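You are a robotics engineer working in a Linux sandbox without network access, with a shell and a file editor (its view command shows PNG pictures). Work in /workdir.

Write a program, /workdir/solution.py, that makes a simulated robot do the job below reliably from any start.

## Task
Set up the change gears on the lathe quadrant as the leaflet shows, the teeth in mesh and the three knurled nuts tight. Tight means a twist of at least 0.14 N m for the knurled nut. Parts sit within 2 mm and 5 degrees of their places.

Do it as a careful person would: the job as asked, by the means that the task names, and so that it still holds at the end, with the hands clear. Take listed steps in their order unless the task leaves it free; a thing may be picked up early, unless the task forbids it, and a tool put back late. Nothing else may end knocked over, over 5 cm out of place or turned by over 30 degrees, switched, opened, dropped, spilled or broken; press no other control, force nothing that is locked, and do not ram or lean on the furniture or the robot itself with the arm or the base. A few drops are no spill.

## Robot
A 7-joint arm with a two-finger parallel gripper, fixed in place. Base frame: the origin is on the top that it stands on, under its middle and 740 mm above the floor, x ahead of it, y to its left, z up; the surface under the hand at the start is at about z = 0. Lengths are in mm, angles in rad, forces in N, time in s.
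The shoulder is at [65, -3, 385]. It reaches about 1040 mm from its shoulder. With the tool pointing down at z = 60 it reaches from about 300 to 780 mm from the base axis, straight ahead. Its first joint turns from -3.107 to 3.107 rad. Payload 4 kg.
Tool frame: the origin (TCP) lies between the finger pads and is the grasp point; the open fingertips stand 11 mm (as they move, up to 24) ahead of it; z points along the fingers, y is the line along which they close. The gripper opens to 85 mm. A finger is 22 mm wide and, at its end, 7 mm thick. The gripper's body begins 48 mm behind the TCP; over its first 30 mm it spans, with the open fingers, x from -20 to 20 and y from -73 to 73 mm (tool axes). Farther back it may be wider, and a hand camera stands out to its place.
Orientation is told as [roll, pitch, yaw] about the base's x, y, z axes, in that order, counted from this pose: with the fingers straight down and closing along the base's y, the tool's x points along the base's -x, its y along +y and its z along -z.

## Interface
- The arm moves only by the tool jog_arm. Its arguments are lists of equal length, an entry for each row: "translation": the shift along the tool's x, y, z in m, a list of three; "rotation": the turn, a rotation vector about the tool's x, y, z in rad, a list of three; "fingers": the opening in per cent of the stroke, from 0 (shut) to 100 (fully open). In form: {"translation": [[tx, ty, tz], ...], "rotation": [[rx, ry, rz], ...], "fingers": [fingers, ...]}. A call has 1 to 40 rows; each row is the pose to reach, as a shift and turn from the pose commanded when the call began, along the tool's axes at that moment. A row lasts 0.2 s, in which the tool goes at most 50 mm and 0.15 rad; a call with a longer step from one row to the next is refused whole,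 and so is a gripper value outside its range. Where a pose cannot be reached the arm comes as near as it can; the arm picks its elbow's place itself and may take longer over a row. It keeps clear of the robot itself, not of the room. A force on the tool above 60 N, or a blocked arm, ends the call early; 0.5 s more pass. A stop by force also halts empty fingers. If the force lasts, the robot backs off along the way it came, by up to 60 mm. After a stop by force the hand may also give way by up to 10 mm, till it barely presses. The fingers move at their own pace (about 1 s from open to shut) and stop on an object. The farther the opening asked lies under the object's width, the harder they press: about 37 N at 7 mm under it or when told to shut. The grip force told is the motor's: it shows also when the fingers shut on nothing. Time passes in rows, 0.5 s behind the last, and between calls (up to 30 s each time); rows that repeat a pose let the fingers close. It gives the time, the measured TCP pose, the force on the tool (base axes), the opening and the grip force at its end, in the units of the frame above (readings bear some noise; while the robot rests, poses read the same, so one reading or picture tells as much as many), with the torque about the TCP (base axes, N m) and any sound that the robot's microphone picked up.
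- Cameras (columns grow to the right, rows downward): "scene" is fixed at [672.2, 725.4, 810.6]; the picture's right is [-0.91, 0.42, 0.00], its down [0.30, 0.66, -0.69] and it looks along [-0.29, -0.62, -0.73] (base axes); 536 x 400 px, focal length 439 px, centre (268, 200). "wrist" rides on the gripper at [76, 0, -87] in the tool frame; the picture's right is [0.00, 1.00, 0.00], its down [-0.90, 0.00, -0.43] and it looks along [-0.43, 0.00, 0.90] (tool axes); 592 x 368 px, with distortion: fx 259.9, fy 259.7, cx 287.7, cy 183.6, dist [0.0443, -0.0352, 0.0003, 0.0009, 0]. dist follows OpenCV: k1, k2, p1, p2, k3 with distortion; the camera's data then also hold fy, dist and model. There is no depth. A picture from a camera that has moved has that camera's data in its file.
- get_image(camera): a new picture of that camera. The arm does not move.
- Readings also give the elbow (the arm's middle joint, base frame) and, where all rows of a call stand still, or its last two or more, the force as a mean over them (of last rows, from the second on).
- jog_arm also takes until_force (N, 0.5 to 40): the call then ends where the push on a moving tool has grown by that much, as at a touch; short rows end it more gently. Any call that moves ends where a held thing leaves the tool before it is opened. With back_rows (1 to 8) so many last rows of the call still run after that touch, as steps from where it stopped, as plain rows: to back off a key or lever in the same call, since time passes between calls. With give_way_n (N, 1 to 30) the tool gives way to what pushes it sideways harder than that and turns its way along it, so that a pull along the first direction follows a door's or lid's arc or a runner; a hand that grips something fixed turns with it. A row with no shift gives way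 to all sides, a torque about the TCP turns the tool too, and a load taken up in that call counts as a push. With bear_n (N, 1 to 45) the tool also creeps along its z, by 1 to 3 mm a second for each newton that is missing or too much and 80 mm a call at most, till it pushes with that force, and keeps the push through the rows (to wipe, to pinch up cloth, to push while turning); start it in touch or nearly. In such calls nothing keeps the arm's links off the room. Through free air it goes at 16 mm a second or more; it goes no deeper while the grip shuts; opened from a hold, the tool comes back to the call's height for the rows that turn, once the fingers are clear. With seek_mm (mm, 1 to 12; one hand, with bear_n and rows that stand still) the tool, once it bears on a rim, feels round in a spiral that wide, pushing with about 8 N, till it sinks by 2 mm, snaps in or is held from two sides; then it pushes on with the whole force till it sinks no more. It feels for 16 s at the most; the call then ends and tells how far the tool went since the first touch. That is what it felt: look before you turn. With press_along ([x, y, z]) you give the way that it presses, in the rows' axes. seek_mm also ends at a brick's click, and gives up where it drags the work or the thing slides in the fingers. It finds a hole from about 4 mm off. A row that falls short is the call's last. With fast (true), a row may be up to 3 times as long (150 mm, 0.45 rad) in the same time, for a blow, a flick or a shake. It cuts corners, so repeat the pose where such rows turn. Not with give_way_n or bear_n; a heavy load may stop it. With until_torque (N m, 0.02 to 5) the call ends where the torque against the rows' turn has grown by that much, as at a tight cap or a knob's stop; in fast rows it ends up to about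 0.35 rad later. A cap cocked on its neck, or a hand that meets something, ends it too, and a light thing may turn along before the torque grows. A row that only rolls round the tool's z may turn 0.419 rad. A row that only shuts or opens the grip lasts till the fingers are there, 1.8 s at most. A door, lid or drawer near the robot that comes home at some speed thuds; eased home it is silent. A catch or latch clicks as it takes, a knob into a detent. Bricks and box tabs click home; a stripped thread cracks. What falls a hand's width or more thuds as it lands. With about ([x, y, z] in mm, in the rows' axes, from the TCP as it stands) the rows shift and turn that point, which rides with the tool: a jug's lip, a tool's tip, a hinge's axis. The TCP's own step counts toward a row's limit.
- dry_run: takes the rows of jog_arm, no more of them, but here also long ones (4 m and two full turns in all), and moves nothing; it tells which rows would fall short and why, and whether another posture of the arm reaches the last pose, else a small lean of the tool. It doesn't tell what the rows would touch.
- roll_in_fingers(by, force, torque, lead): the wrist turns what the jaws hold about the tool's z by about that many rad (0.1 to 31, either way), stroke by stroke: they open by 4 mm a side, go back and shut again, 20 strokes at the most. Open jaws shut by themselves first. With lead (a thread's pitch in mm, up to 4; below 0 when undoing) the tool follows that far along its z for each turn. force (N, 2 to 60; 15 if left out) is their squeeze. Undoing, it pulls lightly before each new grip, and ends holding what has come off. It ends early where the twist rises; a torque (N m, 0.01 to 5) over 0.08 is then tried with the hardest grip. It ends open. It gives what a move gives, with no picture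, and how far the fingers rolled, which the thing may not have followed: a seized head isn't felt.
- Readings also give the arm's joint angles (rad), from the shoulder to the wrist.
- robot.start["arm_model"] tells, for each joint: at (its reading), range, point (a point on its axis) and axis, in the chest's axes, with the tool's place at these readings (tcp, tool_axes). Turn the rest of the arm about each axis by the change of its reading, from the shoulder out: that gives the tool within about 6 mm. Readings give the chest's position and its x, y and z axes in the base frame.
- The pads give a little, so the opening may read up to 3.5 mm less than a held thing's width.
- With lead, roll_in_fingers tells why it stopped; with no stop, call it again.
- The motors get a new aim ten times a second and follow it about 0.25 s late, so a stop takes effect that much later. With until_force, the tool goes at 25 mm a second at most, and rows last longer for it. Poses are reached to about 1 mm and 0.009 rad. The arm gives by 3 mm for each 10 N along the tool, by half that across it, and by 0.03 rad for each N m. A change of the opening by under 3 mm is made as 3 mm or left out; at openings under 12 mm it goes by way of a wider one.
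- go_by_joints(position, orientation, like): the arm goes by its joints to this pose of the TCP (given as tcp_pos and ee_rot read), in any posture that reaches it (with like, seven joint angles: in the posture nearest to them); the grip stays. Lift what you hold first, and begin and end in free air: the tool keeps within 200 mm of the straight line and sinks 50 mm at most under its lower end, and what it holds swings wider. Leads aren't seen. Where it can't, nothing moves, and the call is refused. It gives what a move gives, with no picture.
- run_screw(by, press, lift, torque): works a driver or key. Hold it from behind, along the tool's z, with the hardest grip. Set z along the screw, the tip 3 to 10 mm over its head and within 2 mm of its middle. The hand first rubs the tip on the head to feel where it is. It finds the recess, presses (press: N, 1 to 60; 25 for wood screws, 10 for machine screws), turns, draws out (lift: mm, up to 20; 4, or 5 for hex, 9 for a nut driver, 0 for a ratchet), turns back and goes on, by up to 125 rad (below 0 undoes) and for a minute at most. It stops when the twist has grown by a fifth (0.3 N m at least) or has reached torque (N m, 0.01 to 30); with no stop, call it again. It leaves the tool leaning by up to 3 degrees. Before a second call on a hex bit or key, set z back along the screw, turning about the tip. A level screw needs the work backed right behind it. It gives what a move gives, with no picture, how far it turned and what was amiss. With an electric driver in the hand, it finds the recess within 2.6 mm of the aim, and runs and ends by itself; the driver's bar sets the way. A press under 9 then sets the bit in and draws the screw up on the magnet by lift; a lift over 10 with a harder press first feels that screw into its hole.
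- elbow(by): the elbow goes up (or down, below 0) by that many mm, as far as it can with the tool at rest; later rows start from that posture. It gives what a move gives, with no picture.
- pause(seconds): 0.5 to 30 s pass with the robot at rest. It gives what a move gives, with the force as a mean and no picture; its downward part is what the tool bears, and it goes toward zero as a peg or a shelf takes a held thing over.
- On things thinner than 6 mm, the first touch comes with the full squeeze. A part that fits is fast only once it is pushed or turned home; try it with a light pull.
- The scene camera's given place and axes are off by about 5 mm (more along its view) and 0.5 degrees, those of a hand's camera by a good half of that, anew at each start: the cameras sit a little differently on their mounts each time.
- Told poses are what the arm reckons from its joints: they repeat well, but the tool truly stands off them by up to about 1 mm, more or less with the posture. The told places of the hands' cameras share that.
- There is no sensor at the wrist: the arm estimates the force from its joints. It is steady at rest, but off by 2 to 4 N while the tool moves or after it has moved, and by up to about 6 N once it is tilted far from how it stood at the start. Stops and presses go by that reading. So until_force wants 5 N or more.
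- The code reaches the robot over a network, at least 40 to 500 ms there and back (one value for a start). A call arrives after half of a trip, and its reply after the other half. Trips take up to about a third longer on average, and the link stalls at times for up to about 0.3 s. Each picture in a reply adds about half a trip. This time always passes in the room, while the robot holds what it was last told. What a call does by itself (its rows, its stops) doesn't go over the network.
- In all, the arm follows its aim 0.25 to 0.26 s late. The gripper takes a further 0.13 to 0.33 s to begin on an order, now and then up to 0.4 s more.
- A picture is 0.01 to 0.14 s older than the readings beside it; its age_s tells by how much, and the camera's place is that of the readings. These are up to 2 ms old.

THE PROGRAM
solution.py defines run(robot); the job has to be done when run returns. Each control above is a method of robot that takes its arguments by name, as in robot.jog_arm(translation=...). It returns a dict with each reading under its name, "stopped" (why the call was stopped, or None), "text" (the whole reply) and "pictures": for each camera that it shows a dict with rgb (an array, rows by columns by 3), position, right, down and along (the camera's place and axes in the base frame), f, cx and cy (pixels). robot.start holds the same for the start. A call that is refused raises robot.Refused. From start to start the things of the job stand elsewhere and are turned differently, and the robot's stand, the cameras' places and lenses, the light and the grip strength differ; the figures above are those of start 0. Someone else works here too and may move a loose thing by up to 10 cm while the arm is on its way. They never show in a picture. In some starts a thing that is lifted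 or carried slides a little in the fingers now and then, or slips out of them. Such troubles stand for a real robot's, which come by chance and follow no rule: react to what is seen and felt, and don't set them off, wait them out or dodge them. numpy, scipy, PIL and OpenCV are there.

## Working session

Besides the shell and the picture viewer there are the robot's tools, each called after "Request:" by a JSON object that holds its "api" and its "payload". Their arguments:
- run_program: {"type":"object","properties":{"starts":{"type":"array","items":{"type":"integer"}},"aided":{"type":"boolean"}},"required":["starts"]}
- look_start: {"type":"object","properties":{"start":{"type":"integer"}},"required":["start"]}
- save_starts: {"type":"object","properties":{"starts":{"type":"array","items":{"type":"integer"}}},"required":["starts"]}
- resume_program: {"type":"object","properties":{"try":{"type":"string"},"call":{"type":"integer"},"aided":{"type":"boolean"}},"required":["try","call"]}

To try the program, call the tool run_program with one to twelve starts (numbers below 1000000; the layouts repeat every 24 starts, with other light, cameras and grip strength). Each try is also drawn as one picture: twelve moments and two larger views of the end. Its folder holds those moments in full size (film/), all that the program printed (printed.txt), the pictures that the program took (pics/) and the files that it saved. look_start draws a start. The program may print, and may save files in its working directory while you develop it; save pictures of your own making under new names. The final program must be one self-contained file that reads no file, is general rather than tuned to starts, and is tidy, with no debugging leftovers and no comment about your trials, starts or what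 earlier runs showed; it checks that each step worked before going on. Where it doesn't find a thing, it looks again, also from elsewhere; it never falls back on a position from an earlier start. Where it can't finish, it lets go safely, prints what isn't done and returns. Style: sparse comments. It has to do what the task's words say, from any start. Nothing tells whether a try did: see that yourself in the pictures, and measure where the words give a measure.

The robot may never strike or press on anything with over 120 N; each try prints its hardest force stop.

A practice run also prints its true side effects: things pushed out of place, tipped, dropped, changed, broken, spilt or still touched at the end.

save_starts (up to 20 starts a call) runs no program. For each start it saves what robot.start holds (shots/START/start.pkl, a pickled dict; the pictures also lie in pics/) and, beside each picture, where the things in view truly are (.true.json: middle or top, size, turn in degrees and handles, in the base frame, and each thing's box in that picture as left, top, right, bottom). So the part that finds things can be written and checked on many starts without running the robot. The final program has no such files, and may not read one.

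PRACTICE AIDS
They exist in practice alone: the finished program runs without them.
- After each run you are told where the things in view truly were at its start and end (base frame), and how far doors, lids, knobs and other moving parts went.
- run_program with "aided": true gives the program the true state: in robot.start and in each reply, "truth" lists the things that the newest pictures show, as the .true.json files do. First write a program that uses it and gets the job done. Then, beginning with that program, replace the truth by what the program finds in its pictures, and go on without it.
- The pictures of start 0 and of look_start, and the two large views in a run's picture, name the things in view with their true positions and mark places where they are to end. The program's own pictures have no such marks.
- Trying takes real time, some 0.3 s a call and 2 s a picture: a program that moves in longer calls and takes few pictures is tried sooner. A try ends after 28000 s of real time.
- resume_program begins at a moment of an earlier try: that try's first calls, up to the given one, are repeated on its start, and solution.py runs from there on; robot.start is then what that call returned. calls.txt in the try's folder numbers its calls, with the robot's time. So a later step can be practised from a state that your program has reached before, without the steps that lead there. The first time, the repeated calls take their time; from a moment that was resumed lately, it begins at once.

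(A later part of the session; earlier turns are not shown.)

```bash
cd /workdir && cat src/g_job.py
```

```text
# ---------------------------------------------------------------- the job

class Job:
    def __init__(self, robot):
        self.arm = Arm(robot)
        self.quadrant = self.terrain = self.planner = None
        self.key_heading = 0.0
        self.loose, self.rejected, self.fitted, self.keys = [], [], {}, {}
        self.references, self.tight = [], set()
        self.held = None
        self.any_fell = False

    # ------------------------------------------------------------ getting about

    def redraw(self, without=None, trim=0):
        parts = [part for part in self.loose if part is not without]
        self.terrain.draw(self.quadrant, parts + list(self.fitted.values()), trim)

    def go(self, goal):
        """Goes to the goal through free air; tells whether it got there."""
        route = self.arm.route(goal, lambda pose: self.planner.room(pose, self.arm.gap, self.held))
        arrived = bool(route) and all(self.arm.swing(*waypoint) for waypoint in route)
        self.check_hold()
        return arrived

    def travel(self, goal):
        for _ in range(2):
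            if self.go(goal):
                return
            self.arm.rise(np.clip(260 - self.arm.pose.at[2], 0, 60))
            self.check_hold()
        self.planner.barred.append(goal)
        raise Setback("found no way there")

    def check_hold(self):
        if self.held is not None and (self.arm.gap < 2 * self.held.kind.radius - 5
                                      or "left the tool" in (self.arm.reading["stopped"] or "")):
            kind, self.held, self.any_fell = self.held.kind, None, True
            raise Lost(f"the {kind.name} isn't in the fingers")

    def open_hand(self):
        if self.arm.gap < STROKE - 3 or self.arm.opening < STROKE:
            self.arm.set_fingers(STROKE)

    def look_at(self, target, height, aside=0.0, other_than=()):
        """A picture from above the target, which also updates the map; None if it can't be had."""
        self.open_hand()
        poses = (pose for pose in self.planner.vantages(target, height, aside) if all(
            np.hypot(*(pose.outer(CAMERA_AT) - view.camera.at)[:2]) > 60 for view in other_than))
        if any(map(self.go, itertools.islice(poses, 8))):
            return self.take_in(self.arm.look())
        return None

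    def take_in(self, view):
        """Brings the map and the list of loose parts up to date with a picture."""
        self.terrain.learn(view)
        found = [part for part in spot_parts(view, self.quadrant)
                 if not any(other.kind is part.kind and other.pose.near(part.pose, 12) for other in self.rejected)]
        for part in list(self.loose):
            twins = [other for other in found if other.pose.near(part.pose, 16 + 4 * max(other.blur, part.blur))]
            tone, seen = view.look(part.pose.outer(face_points(part.kind)))
            sharper = seen.all() and view.pixel_size(part.pose.at) < 1.4 * part.blur
            if twins and not sharper:
                found = [other for other in found if other not in twins]
            elif twins or (seen.all() and is_bench(tone).mean() > 0.7):
                self.loose.remove(part)
            elif sharper:
                part.score /= 2
        self.loose += found
        self.redraw()
        return view

    # ------------------------------------------------------------ finding things

    def adopt(self, quadrant):
        self.quadrant, self.terrain = quadrant, Terrain(quadrant)
        self.planner = Planner(self.arm.kinematics, self.terrain)
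        self.redraw()

    def find_quadrant(self):
        outside = self.arm.look_from_outside()
        rough = spot_quadrant(outside)
        shoulder = self.arm.kinematics.shoulder * [1, 1, 0]
        start = self.arm.kinematics.azimuth(self.arm.pose.at)
        places = [] if rough is None else [rough.at]
        for place in places + [shoulder + 480 * heading(start + turn) for turn in (0, 0.7, -0.7, 1.4, -1.4)]:
            pose = Pose(place + 440 * UP, hand_axes(self.arm.kinematics.azimuth(place), 0.44))
            pose = pose.shifted(-pose.axes @ CAMERA_AT)
            lowest = min(self.arm.pose.at[2] - 30, 285)
            route = self.arm.route(pose, lambda tool: tool.at[2] - lowest)
            if route and all(self.arm.swing(*waypoint) for waypoint in route):
                view = self.arm.look()
                quadrant = spot_quadrant(view)
                if quadrant is not None:
                    self.adopt(fit_quadrant(view, quadrant, [5, 5, 0.08], (4, 3, 2, 2)))
                    if rough is not None and np.linalg.norm(rough.at - self.quadrant.at) < 60:
                        outside.mount += self.quadrant.at - rough.at
                        self.take_in(outside)
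                    self.take_in(view)
                    return
        raise Unfinished("the quadrant wasn't found")

    def survey(self, places, height):
        for x, y in places:
            self.look_at(self.quadrant.outer([x, y, 0]), height)

    def calibrate_camera(self):
        azimuth = self.arm.kinematics.azimuth(self.quadrant.at)
        for height in (105, 130, 90):
            views = [self.arm.look() for side in azimuth + np.array([-1.5, 0, 1.5])
                     if self.go(Pose(self.quadrant.at - 12 * heading(side) + height * UP, hand_axes(side)))]
            if len(views) < 2:
                continue
            quadrant, fit = calibrate(views, self.quadrant)
            if fit > 0.5:
                self.quadrant = quadrant
                self.key_heading = quadrant.yaw + np.pi * (np.cos(quadrant.yaw - azimuth) < 0)
                return
            self.arm.mount[:] = 0
        raise Unfinished("the quadrant couldn't be measured")

    def strike_off(self, part):
        self.loose = [other for other in self.loose if other is not part]

    def forget(self, kind, pose):
        """Takes the loose parts of this kind near the pose off the list, and returns them."""
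        near = [part for part in self.loose if part.kind is kind and part.pose.near(pose, 25)]
        self.loose = [part for part in self.loose if part not in near]
        return near

    def examine(self, candidate, aside):
        """The part that a close look finds where the candidate was spotted, or None."""
        kind, view = candidate.kind, self.look_at(candidate.pose.at, 175, aside)
        part = (self.forget(kind, candidate.pose) + [candidate])[0]
        if view is not None:
            pose, match, _ = measure(view, kind, part.pose.at, 14)
            if match > (0.46 if kind is BUSH else 0.33):
                return Part(kind, pose, 2.0, view.pixel_size(pose.at))
            if self.any_fell and new_thing(kind, view, None, part.pose.outer(face_points(kind))).mean() > 0.35:
                views = [view]
                for _ in range(2):
                    views += filter(None, [self.look_at(part.pose.at, 175, 75, views)])
                self.forget(kind, part.pose)
                for each in views:
                    each.mask(self.quadrant.outer(lattice([-1, 1], [-1, 1], [0, 1]) * [*PLATE, 8]), 3)
                pose, fit = locate(kind, [(view, None) for view in views], part.middle, self.quadrant)
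                if fit > 0.68 and len(views) > 1:
                    return Part(kind, pose, 2.0, view.pixel_size(pose.at), askew=True)
        self.rejected.append(part)
        return None

    def find(self, kind):
        """A loose part of this kind, measured from close by."""
        for wider in range(3):
            if wider:
                self.rejected = self.rejected if wider == 1 else []
                self.take_in(self.arm.look_from_outside())
                self.survey([(-260, 40), (-200, -170), (60, -150), (340, -120), (340, 130), (40, 110)],
                            200 + 50 * wider)
            for _ in range(6):
                likely = [part for part in self.loose if part.kind is kind and part.score > (0.25 if wider else 0.45)]
                if not likely:
                    break
                part = self.examine(max(likely, key=lambda part: (
                    part.score - np.linalg.norm(part.pose.at - self.quadrant.at) / 1500)), 35 * wider)
                if part is not None:
                    self.loose.append(part)
                    return part
        raise Unfinished(f"no {kind.name} was found")

    # ------------------------------------------------------------ picking up and putting down

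    def plan_grasp(self, part, goal):
        """An approach to the part, and whether that grip suits the stud."""
        self.redraw(without=part)
        approach = None if part.askew else self.planner.direct_grasp(part, goal)
        if approach:
            return approach, True
        for trim in (0, 4, 8, 12):
            self.redraw(part, trim)
            approach = self.planner.rescue_grasp(part) if part.askew else self.planner.staging_grasp(part, goal)
            if approach:
                return approach, False
        self.strike_off(part)
        self.rejected.append(part)
        raise Setback(f"the {part.kind.name} can't be reached")

    def line_up(self, part, goal):
        """Brings the open hand in front of the part; returns the approach and whether it suits the stud."""
        for _ in range(4):
            approach, direct = self.plan_grasp(part, goal)
            self.travel(approach.entry)
            if part.askew:
                return approach, direct
            view, planned = self.arm.look(), part.pose
            pose, match, clarity = measure(view, part.kind, planned.at, 7)
            if match < 0.3:
                self.take_in(view)
                raise Setback(f"the {part.kind.name} isn't where it was")
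            agrees = part.kind is not NUT and clarity > 0.25 and abs(wrap(pose.yaw - planned.yaw)) < 0.2
            part.pose = pose if agrees else Pose(pose.at, planned.axes)
            if part.kind is BUSH and direct and not agrees:
                # A key that isn't seen from here is on the far side.
                part.pose = pose if clarity > 0.25 else Pose(pose.at, spin(bearing(pose.at - view.camera.at)))
            elif pose.near(planned, 3.5):
                approach.pose = part.pose @ approach.held.pose.inverse()
                return approach, direct
        raise Setback(f"the {part.kind.name} couldn't be measured")

    def take(self, approach):
        arm, kind = self.arm, approach.held.kind
        arm.opening = approach.opening
        arm.jog(approach.entry, rest=2)
        if arm.jog(approach.pose, step=5, until_force=9) or arm.pose.near(approach.pose, 3):
            arm.set_fingers(0)
            if 2 * kind.radius - 5 < arm.gap < 2 * kind.reach + 6:
                self.held = approach.held
                self.held.pose = arm.pose.inverse() @ approach.pose @ self.held.pose
                self.held.pose.at[1] -= self.held.middle[1]
                return
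            arm.set_fingers(approach.opening)
        self.planner.barred.append(approach.pose)
        arm.jog(approach.entry, step=10)
        raise Lost(f"the fingers didn't get the {kind.name}")

    def way_out(self, part):
        """The level shift that frees a part from under the fitted ones."""
        shift = np.zeros(3)
        for other in self.fitted.values():
            if part.middle[2] < other.pose.at[2]:
                under = part.points[part.points[:, 2] < other.pose.at[2] + 3] + shift - other.pose.at
                overlap = other.kind.reach + 2 - np.hypot(*under[:, :2].T).min()
                shift += max(overlap, 0) * unit((part.middle - other.pose.at) * [1, 1, 0])
        return shift

    def pick(self, part, goal):
        """Takes the part up; tells whether it is held fit for its stud."""
        approach, direct = self.line_up(part, goal)
        self.strike_off(part)
        self.take(approach)
        shift = self.way_out(part)
        if shift.any():
            self.arm.jog(self.arm.aim.shifted(shift + UP), step=4, until_force=15)
            self.check_hold()
        self.arm.jog(approach.entry.shifted(shift), step=12, **{"until_force": 25} if part.askew else {})
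        self.check_hold()
        return direct

    def release(self, spare, back):
        self.held = None
        self.arm.set_fingers(self.arm.gap + spare)
        self.arm.jog(self.arm.aim.shifted(back), step=15)

    def put_down(self, goal):
        for _ in range(3):
            approach = self.planner.put_down(self.held, goal)
            if approach is not None and self.go(approach.entry):
                break
            self.planner.barred += [approach.entry] if approach else []
            self.arm.rise(np.clip(260 - self.arm.pose.at[2], 0, 60))
            self.check_hold()
        else:
            raise Unfinished(f"there is no place to put the {self.held.kind.name} down")
        self.arm.jog(approach.pose.shifted(-1.5 * UP), step=4, until_force=7)
        self.check_hold()
        place = self.arm.pose.outer(self.held.middle) * [1, 1, 0]
        self.loose.append(Part(self.held.kind, Pose(place), 3.0))
        self.rejected = [part for part in self.rejected if not part.pose.near(Pose(place), 40)]
        self.release(14, approach.back)
        self.redraw()

    # ------------------------------------------------------------ fitting

    def held_height(self):
        return (self.arm.pose @ self.held.pose).at[2]

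    def bring(self, at, z, yaw, **options):
        """Moves the held part upright to this place."""
        self.arm.jog(Pose(np.append(at[:2], z), spin(yaw)) @ self.held.pose.inverse(), **options)
        self.check_hold()

    def slide_down(self, at, z, yaw, keyed):
        """Lowers the held part to z, feeling for the way where it catches; returns its place and yaw."""
        slack = 1.5 if self.held.kind is NUT else 3.5
        for turn in (0, 0.08, -0.08, 0.16, -0.16, 0.25, -0.25) if keyed else (0, 0):
            if turn:
                self.bring(at, self.held_height() + 2, yaw + turn, step=2, rest=0)
            self.bring(at, z - 2, yaw + turn, step=3, until_force=12)
            if self.held_height() > max(52.5, z + slack) and not turn:
                self.arm.jog(self.arm.aim, rest=2, bear_n=10, seek_mm=2.5)
                self.check_hold()
                at = (self.arm.pose @ self.held.pose).at
                self.bring(at, z - 2, yaw, step=3, until_force=12)
            if self.held_height() < z + slack:
                return at, yaw + turn
        self.bring(at, ABOVE_STUDS, yaw, step=6)
        raise Setback(f"the {self.held.kind.name} doesn't go onto its stud")

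    def goal(self, step, quadrant=None):
        kind, stud, seat = step
        at = (quadrant or self.quadrant).outer([*STUDS[stud], seat])
        yaw = self.key_heading if kind in (BUSH, NUT) else self.keys[stud]
        if kind is BROWN:
            yaw = meshing_yaw(BROWN, at, yaw, self.fitted["middle", UPPER_SEAT])
        if kind is NUT and self.held is not None:
            yaw = self.arm.kinematics.azimuth(at) - self.held.pose.inverse().yaw
        return Pose(at, spin(yaw))

    def insert(self, step):
        kind, stud, seat = step
        self.travel(self.goal(step).shifted((ABOVE_STUDS - seat) * UP) @ self.held.pose.inverse())
        view = self.arm.look()
        self.held.pose = fit_in_hand(view, kind, self.held.pose)
        if kind is NUT and abs(self.held.middle[0]) + 20 * abs(righting_lean(self.held)) > 2:
            raise Setback("the knurled nut has slid in the fingers")
        view.mask(view.tool.outer(self.held.points), 6)
        goal = self.goal(step, refit_quadrant(view, self.quadrant))
        at, yaw = goal.at, goal.yaw
        self.bring(at, 71, yaw, step=5)
        if kind is NUT:
            self.slide_down(at, THREAD_START, yaw, keyed=False)
            self.tighten(stud)
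            return
        if seat == LOWER_SEAT and stud != "middle":
            at, yaw = self.slide_down(at, UPPER_SEAT + 4, yaw, keyed=True)
            yaw = self.turn_into_mesh(at, yaw, stud)
        at, self.keys[stud] = self.slide_down(at, seat, yaw, keyed=kind is not BUSH)
        self.bring(at, self.held_height(), self.keys[stud], rest=0)
        self.release(9, (ABOVE_STUDS + 8 - seat - kind.grip_height) * UP)

    def turn_into_mesh(self, at, yaw, stud):
        """Turns the bush by the held part, so that the gear it is to carry will meet the middle one's gaps."""
        middle = self.fitted["middle", LOWER_SEAT]
        if stud == "left":
            wanted = meshing_yaw(STEEL, at, yaw, middle)
        else:
            wanted = meshing_yaw(BROWN, at, yaw, Part(BRASS, Pose(middle.pose.at, spin(self.keys["middle"]))))
        for angle in (wanted + KEY_PLAY * np.sign(wanted - yaw), wanted):
            self.bring(at, UPPER_SEAT + 3, angle)
        return wanted

    def tighten(self, stud):
        """Screws the held nut down until it has stood up to the twist three times."""
        self.held, stops = None, 0
        for _ in range(8):
            stops += self.arm.screw_down() >= LEAST_TORQUE
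            if stops == 3:
                self.tight.add(stud)
                break
        self.arm.set_fingers(2 * NUT.reach + 12)
        self.arm.rise(32, step=15)

    def retighten(self, nut, step):
        self.take(self.line_up(nut, self.goal(step))[0])
        self.tighten(step[1])

    # ------------------------------------------------------------ checking

    def look_around(self):
        self.open_hand()
        views = []
        frame = Pose(self.quadrant.at, spin(self.key_heading))
        for aside, height, leans in STATIONS:
            poses = [frame @ Pose(np.array([62 - 198 * lean, aside, height]), hand_axes(0, lean)) @ Pose(-CAMERA_AT)
                     for lean in leans]
            if not any(self.go(pose) for pose in poses if self.planner.room(pose, STROKE) > 0):
                raise Setback("the quadrant can't be seen from close by")
            views.append(self.arm.look())
        return views

    def note_keys(self, view):
        """Updates how the keys and the uppermost gears are turned."""
        quadrant = refit_quadrant(view, self.quadrant)
        for stud, (x, y) in STUDS.items():
            seat = max((seat for place, seat in self.fitted if place == stud), default=NUT_SEAT)
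            if seat == NUT_SEAT:
                continue
            part = self.fitted[stud, seat]
            if seat < UPPER_SEAT:
                bush = Pose(quadrant.outer([x, y, BUSH_SEAT]), spin(self.keys.setdefault(stud, self.key_heading)))
                bare_from = 4.0 if part.kind is BUSH else 16.0
                for angles, least in ((np.radians(np.arange(-30, 30.1, 0.5)), 0.18), (full_turn(180), 0.12)):
                    turn, clarity = key_turn(view, bush, angles, bare_from)
                    if clarity > least:
                        self.keys[stud] += wrap(turn)
                        break
            yaw = self.keys[stud]
            if part.kind.teeth:
                yaw += tooth_turn(view, part.kind, Pose(quadrant.outer([x, y, seat]), spin(yaw)))[0]
            part.pose = Pose(part.pose.at, spin(yaw))

    def inspect(self, step):
        """Notes the step's part as fitted if it sits in its place; returns it if it is elsewhere on the quadrant."""
        kind, stud, seat = step
        views = self.look_around()
        pairs = list(zip(views, self.references))
        seats = [Pose(refit_quadrant(view, self.quadrant).outer([*STUDS[stud], seat])) for view in views]
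        lift, match = height_above_seat(views, kind, seats)
        face = seats[0].shifted(lift * UP).outer(face_points(kind))
        on_stud = match > 0.2 and np.mean([new_thing(kind, *pair, face) for pair in pairs]) > 0.4
        place = Pose(self.quadrant.outer([*STUDS[stud], seat]))
        if on_stud and lift < 2.5 and (kind is not NUT or stud in self.tight):
            self.fitted[stud, seat] = Part(kind, place)
        elif on_stud and kind is NUT:
            self.tight.discard(stud)
            return Part(NUT, place.shifted(max(lift, 0) * UP))
        elif (centre := spot_stray(kind, pairs, self.quadrant)) is not None:
            part = Part(kind, *locate(kind, pairs, centre, self.quadrant), askew=True)
            if part.score > 0.35 and over_plate(self.quadrant, part.middle, 5):
                return part
            if part.score > 0.35:
                self.forget(kind, part.pose)
                self.loose.append(Part(kind, Pose(part.middle * [1, 1, 0]), 3.0))
        self.references = views
        self.note_keys(views[0])
        self.redraw()
        return None

    def fit_part(self, step):
        kind, stud, seat = step
        self.planner.barred, unsure = [], False
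        for _ in range(20):
            try:
                stray = self.inspect(step) if unsure else None
                if (stud, seat) in self.fitted:
                    return
                unsure = stray is not None
                if unsure and not stray.askew:
                    self.retighten(stray, step)
                elif self.pick(stray or self.find(kind), self.goal(step)):
                    self.insert(step)
                    unsure = True
                else:
                    self.put_down(self.goal(step))
            except Setback as setback:
                print(f"{setback}; trying again")
                unsure = self.recover(step, setback) or unsure
        raise Unfinished(f"the {kind.name} wouldn't go on")

    def recover(self, step, setback):
        """Empties the hand after a setback; tells whether the part may have fallen."""
        if self.held is not None:
            try:
                self.put_down(self.goal(step))
                return False
            except Lost as loss:
                setback = loss
        if isinstance(setback, Lost):
            self.arm.set_fingers(2 * step[0].reach + 9)
            self.arm.rise(max(0, 125 - self.arm.pose.at[2]), step=12)
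            self.rejected = [part for part in self.rejected if not part.pose.near(self.arm.pose, 250)]
            self.look_at(self.arm.pose.at * [1, 1, 0], 300)
        return isinstance(setback, Lost)

    def run(self):
        self.find_quadrant()
        self.survey([(-230, 30), (300, 30)], 440)
        self.calibrate_camera()
        self.references = self.look_around()
        for step in STEPS:
            self.fit_part(step)

    def withdraw(self):
        """Sets down what the hand still holds and lifts the hand clear."""
        if self.held is not None:
            self.arm.jog(self.arm.aim.shifted(-self.arm.pose.at[2] * UP), step=12, until_force=7)
            self.release(14, 40 * UP)
        self.arm.rise(np.clip(200 - self.arm.pose.at[2], 0, 120))


def run(robot):
    job = Job(robot)
    try:
        job.run()
    except (Setback, Unfinished, robot.Refused) as trouble:
        missing = [f"{kind.name} ({stud} stud)" for kind, stud, seat in STEPS if (stud, seat) not in job.fitted]
        print(f"Stopped: {trouble}. Not fitted: {', '.join(missing)}.")
    job.withdraw()
```

```bash
cd /workdir && cat src/b_view.py src/d_bench.py
```

```text
# ---------------------------------------------------------------- pictures

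def resample(image, pixels, mode=cv2.INTER_LINEAR):
    flat = np.asarray(pixels, np.float32).reshape(-1, 2)
    rows = np.resize(flat, (-(-len(flat) // 512), 512, 2))
    values = cv2.remap(image, rows, None, mode, borderMode=cv2.BORDER_REPLICATE)
    return values.reshape(-1, *image.shape[2:])[:len(flat)].reshape(pixels.shape[:-1] + image.shape[2:])


def tones(rgb):
    """Log brightness, redness and blueness."""
    red, green, blue = np.moveaxis(np.log(rgb + 8.0), -1, 0)
    return np.stack([(red + green + blue) / 3, red - green, blue - green], -1)


class View:
    """A picture with its camera. `mount`, the error of the camera's place, is shared and refined in place."""

    def __init__(self, picture, mount, tool=None, gap=STROKE):
        self.picture, self.tool, self.gap, self.mount = picture, tool, gap, mount
        self.rgb = np.asarray(picture["rgb"], np.float32)
        self.clear = np.zeros(self.rgb.shape[:2], np.float32)
        self.clear[2:-2, 2:-2] = 1
        if tool is not None:
            for box, sign in itertools.product(finger_boxes(gap), (1, -1)):
                self.mask(tool.outer(lattice(*box) * [1, sign, 1]), 2 if mount.any() else 15)
        tone = tones(cv2.GaussianBlur(self.rgb, (0, 0), 0.6))
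        warm = (self.clear > 0) & (tone[..., 1] > 0.05) & (tone[..., 2] < -0.1) & (tone[..., 0] > 4)
        if tool is None:
            rows, columns = np.indices(warm.shape) / np.array(warm.shape)[:, None, None]
            warm &= (abs(rows - 0.6) < 0.2) & (abs(columns - 0.5) < 0.15)
        self.tone = tone - (np.median(tone[warm], 0) if warm.any() else np.float32([4.8, 0.2, -0.3]))

    def hull(self, points):
        return cv2.convexHull(np.int32(np.round(self.project(points))).reshape(-1, 2))

    def mask(self, points, margin):
        cv2.fillConvexPoly(self.clear, self.hull(points), 0)
        cv2.polylines(self.clear, [self.hull(points)], True, 0, margin)

    @property
    def camera(self):
        if self.tool is None:
            axes = np.array([self.picture[name] for name in ("right", "down", "along")], float).T
            return Pose(self.picture["position"] + self.mount, axes)
        return self.tool @ Pose(CAMERA_AT + self.mount[:3], CAMERA_AXES @ turned(self.mount[3:]))

    def project(self, points):
        lens, local = self.picture, self.camera.inner(points)
        x, y = np.moveaxis(local[..., :2] / np.maximum(local[..., 2:], 1.0), -1, 0)
        k1, k2, p1, p2, k3 = lens.get("dist", np.zeros(5))
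        r2 = np.minimum(x * x + y * y, 2.2)
        gain = 1 + r2 * (k1 + r2 * (k2 + r2 * k3))
        u = x * gain + 2 * p1 * x * y + p2 * (r2 + 2 * x * x)
        v = y * gain + p1 * (r2 + 2 * y * y) + 2 * p2 * x * y
        return np.stack([u * lens["f"] + lens["cx"], v * lens.get("fy", lens["f"]) + lens["cy"]], -1)

    def look(self, points):
        """The tones at these points, relative to the bench's, and whether they are in view."""
        pixels = self.project(points)
        return resample(self.tone, pixels), resample(self.clear, pixels) > 0.99

    def pixel_size(self, point):
        return self.camera.inner(point)[..., 2] / self.picture["f"]


def is_bench(tone):
    light, red, blue = np.moveaxis(tone, -1, 0)
    return (light > -0.9) & (light < 0.45) & (abs(red) < 0.1) & (blue > -0.15) & (blue - red < 0.16)


def is_green(tone):
    return (tone[..., 1] < -0.36) & (tone[..., 2] - tone[..., 1] > 0.35) & (tone[..., 0] > -1.2)


def spot_quadrant(view):
    """The rough pose of the quadrant in a picture, or None."""
    cell = 3.0
    plane = lattice(np.arange(-900, 1000, cell), np.arange(-1000, 1000, cell), [BUSH_SEAT])[:, :, 0]
    tone, seen = view.look(plane)
    green = cv2.morphologyEx(np.uint8(is_green(tone) & seen), cv2.MORPH_CLOSE, np.ones((5, 5)))
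    count, labels, stats, _ = cv2.connectedComponentsWithStats(green)
    paint = lattice(np.arange(-60, 58, 6), np.arange(-18, 16, 6), [BUSH_SEAT]).reshape(-1, 3)
    label = lattice(np.arange(-33, 34, 6), [-39.5, -36], [8]).reshape(-1, 3)
    plate = lattice([-84, -78, 78, 84], np.arange(-28, 29, 7), [8]).reshape(-1, 3)
    around = np.vstack([lattice([-102, 102], np.arange(-50, 51, 10), [0]).reshape(-1, 3),
                        lattice(np.arange(-90, 91, 12), [-60, 64], [0]).reshape(-1, 3)])
    best, best_score = None, 2.3
    for index in range(1, count):
        if not 2500 < stats[index, cv2.CC_STAT_AREA] * cell ** 2 < 14000:
            continue
        blob = plane[labels == index] * [1, 1, 0]
        axis = bearing(np.linalg.svd(blob - blob.mean(0), full_matrices=False)[2][0])
        shifts = lattice(np.arange(-15, 16, 3), np.arange(-15, 16, 3), [0]).reshape(-1, 1, 3)
        for yaw in (axis + np.radians(np.arange(-9, 13, 3)) + [[0], [np.pi]]).ravel():
            pose = Pose(blob.mean(0), spin(yaw))
            on_paint, on_label, on_plate, outside = (
                view.look(pose.outer(points + shifts))[0] for points in (paint, label, plate, around))
            lighter = on_label[..., 0] - np.median(on_plate[..., 0], 1, keepdims=True)
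            score = (is_green(on_paint).mean(1) + np.clip(lighter / 0.6, 0, 1).mean(1)
                     + (~is_bench(on_plate) & ~is_green(on_plate)).mean(1) / 2 + is_bench(outside).mean(1))
            if score.max() > best_score:
                best, best_score = Pose(pose.outer(shifts[score.argmax(), 0]), pose.axes), score.max()
    return best


# ---------------------------------------------------------------- the bench

@dataclass(eq=False)
class Part:
    kind: Kind
    pose: Pose
    score: float = 1.0
    blur: float = 1.0
    askew: bool = False

    @property
    def middle(self):
        return self.pose.outer(self.kind.height / 2 * UP)

    @property
    def points(self):
        kind, ray = self.kind, heading(full_turn(24))
        return self.pose.outer(np.vstack([kind.reach * ray, kind.bore * ray, kind.reach * ray + 4 * UP,
                                          kind.radius * ray + kind.height * UP]))


def ramp(value, zero, one):
    return np.clip((value - zero) / (one - zero), 0, 1).astype(np.float32)


def colour_maps(tone):
    """For each kind, how much each spot has its colour."""
    light, red, blue = np.moveaxis(tone, -1, 0)
    grey = ramp(blue - red, 0.14, 0.28) * ramp(red, -0.36, -0.28)
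    dark = ramp(light, -0.8, -1.2) * ramp(blue - red, -0.1, 0.1)
    return {BUSH: ramp(red - blue, 0.1, 0.3) * ramp(blue, 0.02, -0.06) * ramp(red + blue / 4, -0.2, 0.03),
            COLLAR: ramp(red + blue, 0.2, 0.4) * ramp(red, 0.12, 0.25),
            NUT: grey,
            BLACK: np.maximum(grey * ramp(light, 1.2, -0.2), dark),
            STEEL: grey * ramp(light, -1.4, -0.3),
            BRASS: np.maximum(ramp(blue, -0.08, -0.24), 0.6 * ramp(light, 0.35, 0.5)),
            BROWN: ramp(red + blue, 0.05, 0.14) * ramp(red, 0.0, 0.05) * ramp(red, 0.4, 0.28)}


def face_points(kind):
    radii = np.linspace(kind.bore + 1, kind.teeth - 3 if kind.teeth else kind.radius - 1, 3)
    return (radii[:, None, None] * heading(full_turn(16)) + kind.height * UP).reshape(-1, 3)


def spot_parts(view, quadrant):
    """Loose parts in a picture, roughly, by colour and size."""
    cell = 1.5
    plane = lattice(np.arange(-540, 640, cell), np.arange(-420, 440, cell), [11.0])[:, :, 0]
    rows, columns = np.nonzero(view.look(quadrant.outer(plane[::8, ::8]))[1])
    if not len(rows):
        return []
    plane = plane[rows.min() * 8:rows.max() * 8 + 8, columns.min() * 8:columns.max() * 8 + 8]
    points = quadrant.outer(plane)
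    tone, seen = view.look(points)
    bench = np.float32(is_bench(tone))
    large = cv2.morphologyEx(np.uint8(bench == 0), cv2.MORPH_OPEN, np.ones((49, 49)))
    fixtures = np.zeros_like(view.clear)
    for corners in (quadrant.outer(lattice([-91, 91], [-48.5, 48.5], [0, 8])), lattice(*STAND),
                    quadrant.outer(lattice([-79, 79], [-35, 41], [40, 55])),
                    quadrant.outer(lattice([-64, 60], [-18, 23], [55, 72]))):
        if view.camera.inner(corners)[..., 2].min() > 10:
            cv2.fillConvexPoly(fixtures, view.hull(corners), 1)
    seen = np.float32(seen & (resample(fixtures, view.project(points)) < 0.5))
    distance = np.linalg.norm(lattice(*[np.arange(-30, 31) * cell] * 2), axis=-1)

    def mean(values, inner, outer, least):
        ring = np.float32((distance >= inner) & (distance < outer))
        total, cover = (cv2.filter2D(image, -1, ring / ring.sum(), borderType=cv2.BORDER_CONSTANT)
                        for image in (values * seen, seen))
        return total / np.maximum(cover, least)

    found = []
    for kind, colour in colour_maps(tone).items():
        edge = kind.teeth - 1.5 if kind.teeth else kind.reach - 1.5
        face = (mean(colour, kind.bore + 1, edge, 0.85) + mean(colour, edge - 3, edge, 0.85)) / 2
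        beyond = mean(colour, kind.reach + 1.5, kind.reach + 7, 0.3)
        around = mean(bench, kind.reach + 6, kind.reach + 14, 0.3)
        score = (face - beyond) * ramp(around, 0.1, 0.7) * (1 - large / 2)
        peaks = (score > 0.3) & (score == cv2.dilate(score, np.ones((9, 9))))
        found += [Part(kind, Pose(point * [1, 1, 0]), float(value), view.pixel_size(point))
                  for point, value in zip(points[peaks], score[peaks])]
    parts = []
    for part in sorted(found, key=lambda part: -part.score - 0.1 * bool(part.kind.teeth)):
        if all(np.linalg.norm(part.pose.at - other.pose.at) > part.kind.radius + other.kind.radius - 4
               for other in parts):
            parts.append(part)
    return parts


def new_thing(kind, view, before, points, unseen=0.5):
    """How surely a part of this kind covers these points: 0 to 1. `before` is the same view without it."""
    tone, seen = view.look(points)
    colour = colour_maps(tone)[kind]
    if before is None:
        return np.where(seen, np.maximum(colour, 0.6 * ~is_bench(tone)), unseen)
    old, was_seen = before.look(points)
    light, red, blue = np.moveaxis(tone - old, -1, 0)
    change = np.hypot(np.hypot(red, blue) / 0.13, np.maximum(light / 0.3, -light / 0.6))
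    return np.where(seen & was_seen, ramp(change, 0.5, 1.4) * np.maximum(colour, 0.8 * ~is_bench(tone)), unseen)


def tubes(kind):
    """A part's body as outer radii with their extents along the axis, counted from its middle."""
    half = kind.height / 2
    if kind is BUSH:
        return [(kind.radius, -half, half), (kind.reach, -half, 4 - half)]
    return [(kind.teeth + 0.8 if kind.teeth else kind.radius, -half, half)]


def covers(kind, middles, axes, eye, rays):
    """Which rays from the eye meet the part, for each of several middles and axes."""
    offset = np.float32(eye - middles)
    start, rate = np.float32(offset * axes).sum(1, keepdims=True), np.float32(axes) @ rays.T + 1e-6
    a, b = 1 - rate ** 2 + 1e-6, offset @ rays.T - start * rate
    c = (offset ** 2).sum(1, keepdims=True) - start ** 2
    met = False
    for radius, low, high in tubes(kind):
        enter, leave = (np.clip((z - start) / rate, 0, 600) for z in (low, high))
        nearest = np.clip(-b / a, np.minimum(enter, leave), np.maximum(enter, leave))
        first, last, least = ((a * t + 2 * b) * t + c for t in (enter, leave, nearest))
        met = met | ((enter != leave) & (least < radius ** 2) & (np.maximum(first, last) > kind.bore ** 2))
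    return met


def over_plate(quadrant, points, margin=0.0):
    return (abs(quadrant.inner(points)[..., :2]) < PLATE + np.asarray(margin)[..., None]).all(-1)


def locate(kind, pairs, centre, quadrant):
    """The pose of a part that lies any way near the centre, by its silhouettes, and how well they fit."""
    steps = np.linspace(-1, 1, 38) * (1.2 * np.hypot(kind.reach, kind.height / 2) + 9)
    patch = centre + lattice(steps, steps, [0]).reshape(-1, 3)
    sights = [(view.camera.at, np.float32(unit(patch - view.camera.at)), new_thing(kind, view, before, patch))
              for view, before in pairs]
    random = np.random.default_rng(0)

    def settled(middles, axes):
        rest = np.max([radius * np.hypot(*axes[:, :2].T) - z * axes[:, 2]
                       for radius, *ends in tubes(kind) for z in ends], 0)
        middles[:, 2] = np.maximum(middles[:, 2] * over_plate(quadrant, middles), rest)
        return middles, axes, sum(covers(kind, middles, axes, eye, rays) @ np.float32(cue - 0.5)
                                  for eye, rays, cue in sights)

    middles, axes, scores = settled(centre + random.normal(0, 2, (300, 3)), unit(random.normal(size=(300, 3))))
    for count, scale in zip(np.int32(np.geomspace(40, 3, 22)), np.geomspace(1, 0.08, 22)):
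        best, young = np.argsort(-scores)[:count], 300 // count
        noise = scale * random.normal(size=(2, count, young, 3))
        noise[:, :, 0] = 0
        middles, axes, scores = settled((middles[best, None] + 3.5 * noise[0]).reshape(-1, 3),
                                        unit(axes[best, None] + 0.25 * noise[1]).reshape(-1, 3))
        winners = np.arange(count) * young + scores.reshape(count, young).argmax(1)
        middles, axes, scores = middles[winners], axes[winners], scores[winners]
    middle, axis = middles[scores.argmax()], axes[scores.argmax()]
    met, cue = np.hstack([(covers(kind, middle[None], axis[None], eye, rays)[0], cue) for eye, rays, cue in sights])
    if kind is not BUSH and axis[2] < 0:
        axis = -axis
    fit = (met * (cue > 0.5)).sum() / max(((met > 0) & (cue != 0.5) | (cue > 0.5)).sum(), 1)
    return Pose(middle - kind.height / 2 * axis, shortest_turn(UP, axis)), float(fit)


def spot_stray(kind, pairs, quadrant):
    """Roughly where a part lies that has come onto the quadrant between two sets of pictures, or None."""
    cell = 2.5
    space = quadrant.outer(lattice(np.arange(-135, 136, cell), np.arange(-95, 96, cell), np.arange(6, 75, 4)))
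    width = 2 * round(0.8 * kind.reach / cell) + 1
    maps = [cv2.blur(np.float32(new_thing(kind, *pair, space, unseen=0.25)), (width, width)) for pair in pairs]
    agreed = cv2.blur(np.float32(np.prod(maps, 0)), (3, 3)) ** (1 / len(maps))
    agreed *= over_plate(quadrant, space, kind.reach + 20 * (space[..., 2] < 2 * kind.reach))
    best = np.unravel_index(agreed.argmax(), agreed.shape)
    return space[best] if agreed[best] > 0.3 else None


class Terrain:
    """How high things stand on the bench, on a grid along the quadrant."""

    CELL, HALF = 2.0, np.array([900.0, 700.0])

    def __init__(self, frame):
        self.frame = frame
        x, y = (np.arange(-half, half, 2 * self.CELL) + self.CELL / 2 for half in self.HALF)
        self.grid = frame.outer(lattice(x, y, [0])[:, :, 0])
        self.behind = y > 130
        self.bare = np.zeros(self.grid.shape[:2], bool)
        self.tight = self.roomy = None

    def learn(self, view):
        tone, seen = view.look(self.grid)
        bare = cv2.morphologyEx(np.uint8(is_bench(tone) & seen), cv2.MORPH_OPEN, np.ones((5, 5)))
        self.bare |= (cv2.erode(bare, np.ones((5, 5))) if view.tool is None else bare) > 0

    def cells(self, points):
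        return (self.frame.inner(points)[..., :2] + self.HALF) / self.CELL

    def backdrop(self):
        """Whatever hides the bench behind the quadrant is taken for a leaflet that leans back."""
        covered = cv2.morphologyEx(np.uint8(~self.bare), cv2.MORPH_OPEN, np.ones((19, 19))) * self.behind
        depth = np.zeros(covered.shape, np.float32)
        for row in np.flatnonzero(self.behind):
            depth[:, row] = (depth[:, row - 1] + 2 * self.CELL) * covered[:, row]
        depth = cv2.dilate(depth, np.ones((13, 1))) * cv2.dilate(np.uint8(covered), np.ones((3, 3)))
        heights = np.minimum(2.05 * depth + 10 * (depth > 0), 280).astype(np.float32)
        return cv2.resize(heights, None, fx=2, fy=2, interpolation=cv2.INTER_NEAREST)

    def draw(self, quadrant, parts, trim=0):
        """Puts the robot's stand, the quadrant and these parts on the map; `trim` shrinks the leaflet."""
        def ring(pose, radius):
            return pose.outer((radius + 1) * heading(full_turn(24)))

        def block(pose, *sides):
            return pose.outer([[x, y, 0] for x, y in rectangle(*sides)])

        def hull(points):
            return cv2.convexHull(np.float32(points[:, :2]))[:, 0]

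        base = Pose(np.zeros(3))
        studs = [quadrant @ Pose(np.array([x, y, 0])) for x, y in STUDS.values()]
        shapes = [(lattice(*STAND)[[0, 0, 1, 1], [0, 1, 1, 0], 0], 106), (ring(base.shifted([60, 0, 0]), 56), 480),
                  (ring(base.shifted([-70, 170, 0]), 50), 900), (block(quadrant, 0, 0, 182, 97), 8),
                  (hull(np.vstack([ring(stud, 21) for stud in studs])), BUSH_SEAT)]
        shapes += [(ring(quadrant @ Pose(corner), 7), 15)
                   for corner in lattice([-80, 80], [-37.5, 37.5], [0]).reshape(-1, 3)]
        shapes += [(ring(stud, 6), 67) for stud in studs]
        for part in parts:
            if part.askew:
                shapes += [(hull(part.points), part.points[:, 2].max() + 2)]
            else:
                shapes += [(ring(part.pose, part.kind.radius), part.pose.at[2] + part.kind.height),
                           (ring(part.pose, part.kind.reach), part.pose.at[2] + 4)]
        things = np.zeros(np.int32(2 * self.HALF / self.CELL), np.float32)
        for corners, height in sorted(shapes, key=lambda shape: shape[1]):
            cells = self.cells(np.pad(corners[:, :2], ((0, 0), (0, 1))))[:, ::-1]
            cv2.fillConvexPoly(things, np.int32(np.round(cells * 16)), float(height), shift=4)
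        backdrop, disc = self.backdrop(), cv2.getStructuringElement(cv2.MORPH_ELLIPSE, (11, 11))
        self.tight = np.maximum(things, cv2.erode(backdrop, np.ones((trim + 1, trim + 1))))
        self.roomy = np.maximum(cv2.dilate(np.maximum(things, backdrop), disc), 28) + 7

    def clearance(self, points, heights):
        rows, columns = np.clip(np.int32(self.cells(points) + 0.5), 0, np.array(heights.shape) - 1).T
        off_stand = np.linalg.norm(np.clip(points, *np.transpose(STAND)) - points, axis=1).min() - STAND_MARGIN
        return min(off_stand, (points[:, 2] - heights[rows, columns]).min())

    def free_spots(self, radius):
        """Places where the bench is seen to be bare all around, nearest to the quadrant first."""
        bare = cv2.morphologyEx(np.uint8(self.bare), cv2.MORPH_CLOSE, np.ones((7, 7))) & (self.tight[::2, ::2] == 0)
        room = cv2.distanceTransform(bare, cv2.DIST_L2, 5) * 2 * self.CELL
        spots = self.grid[::8, ::8][room[::8, ::8] > radius]
        return spots[np.argsort(np.linalg.norm(spots - self.frame.outer([0, -80, 0]), axis=1))]
```

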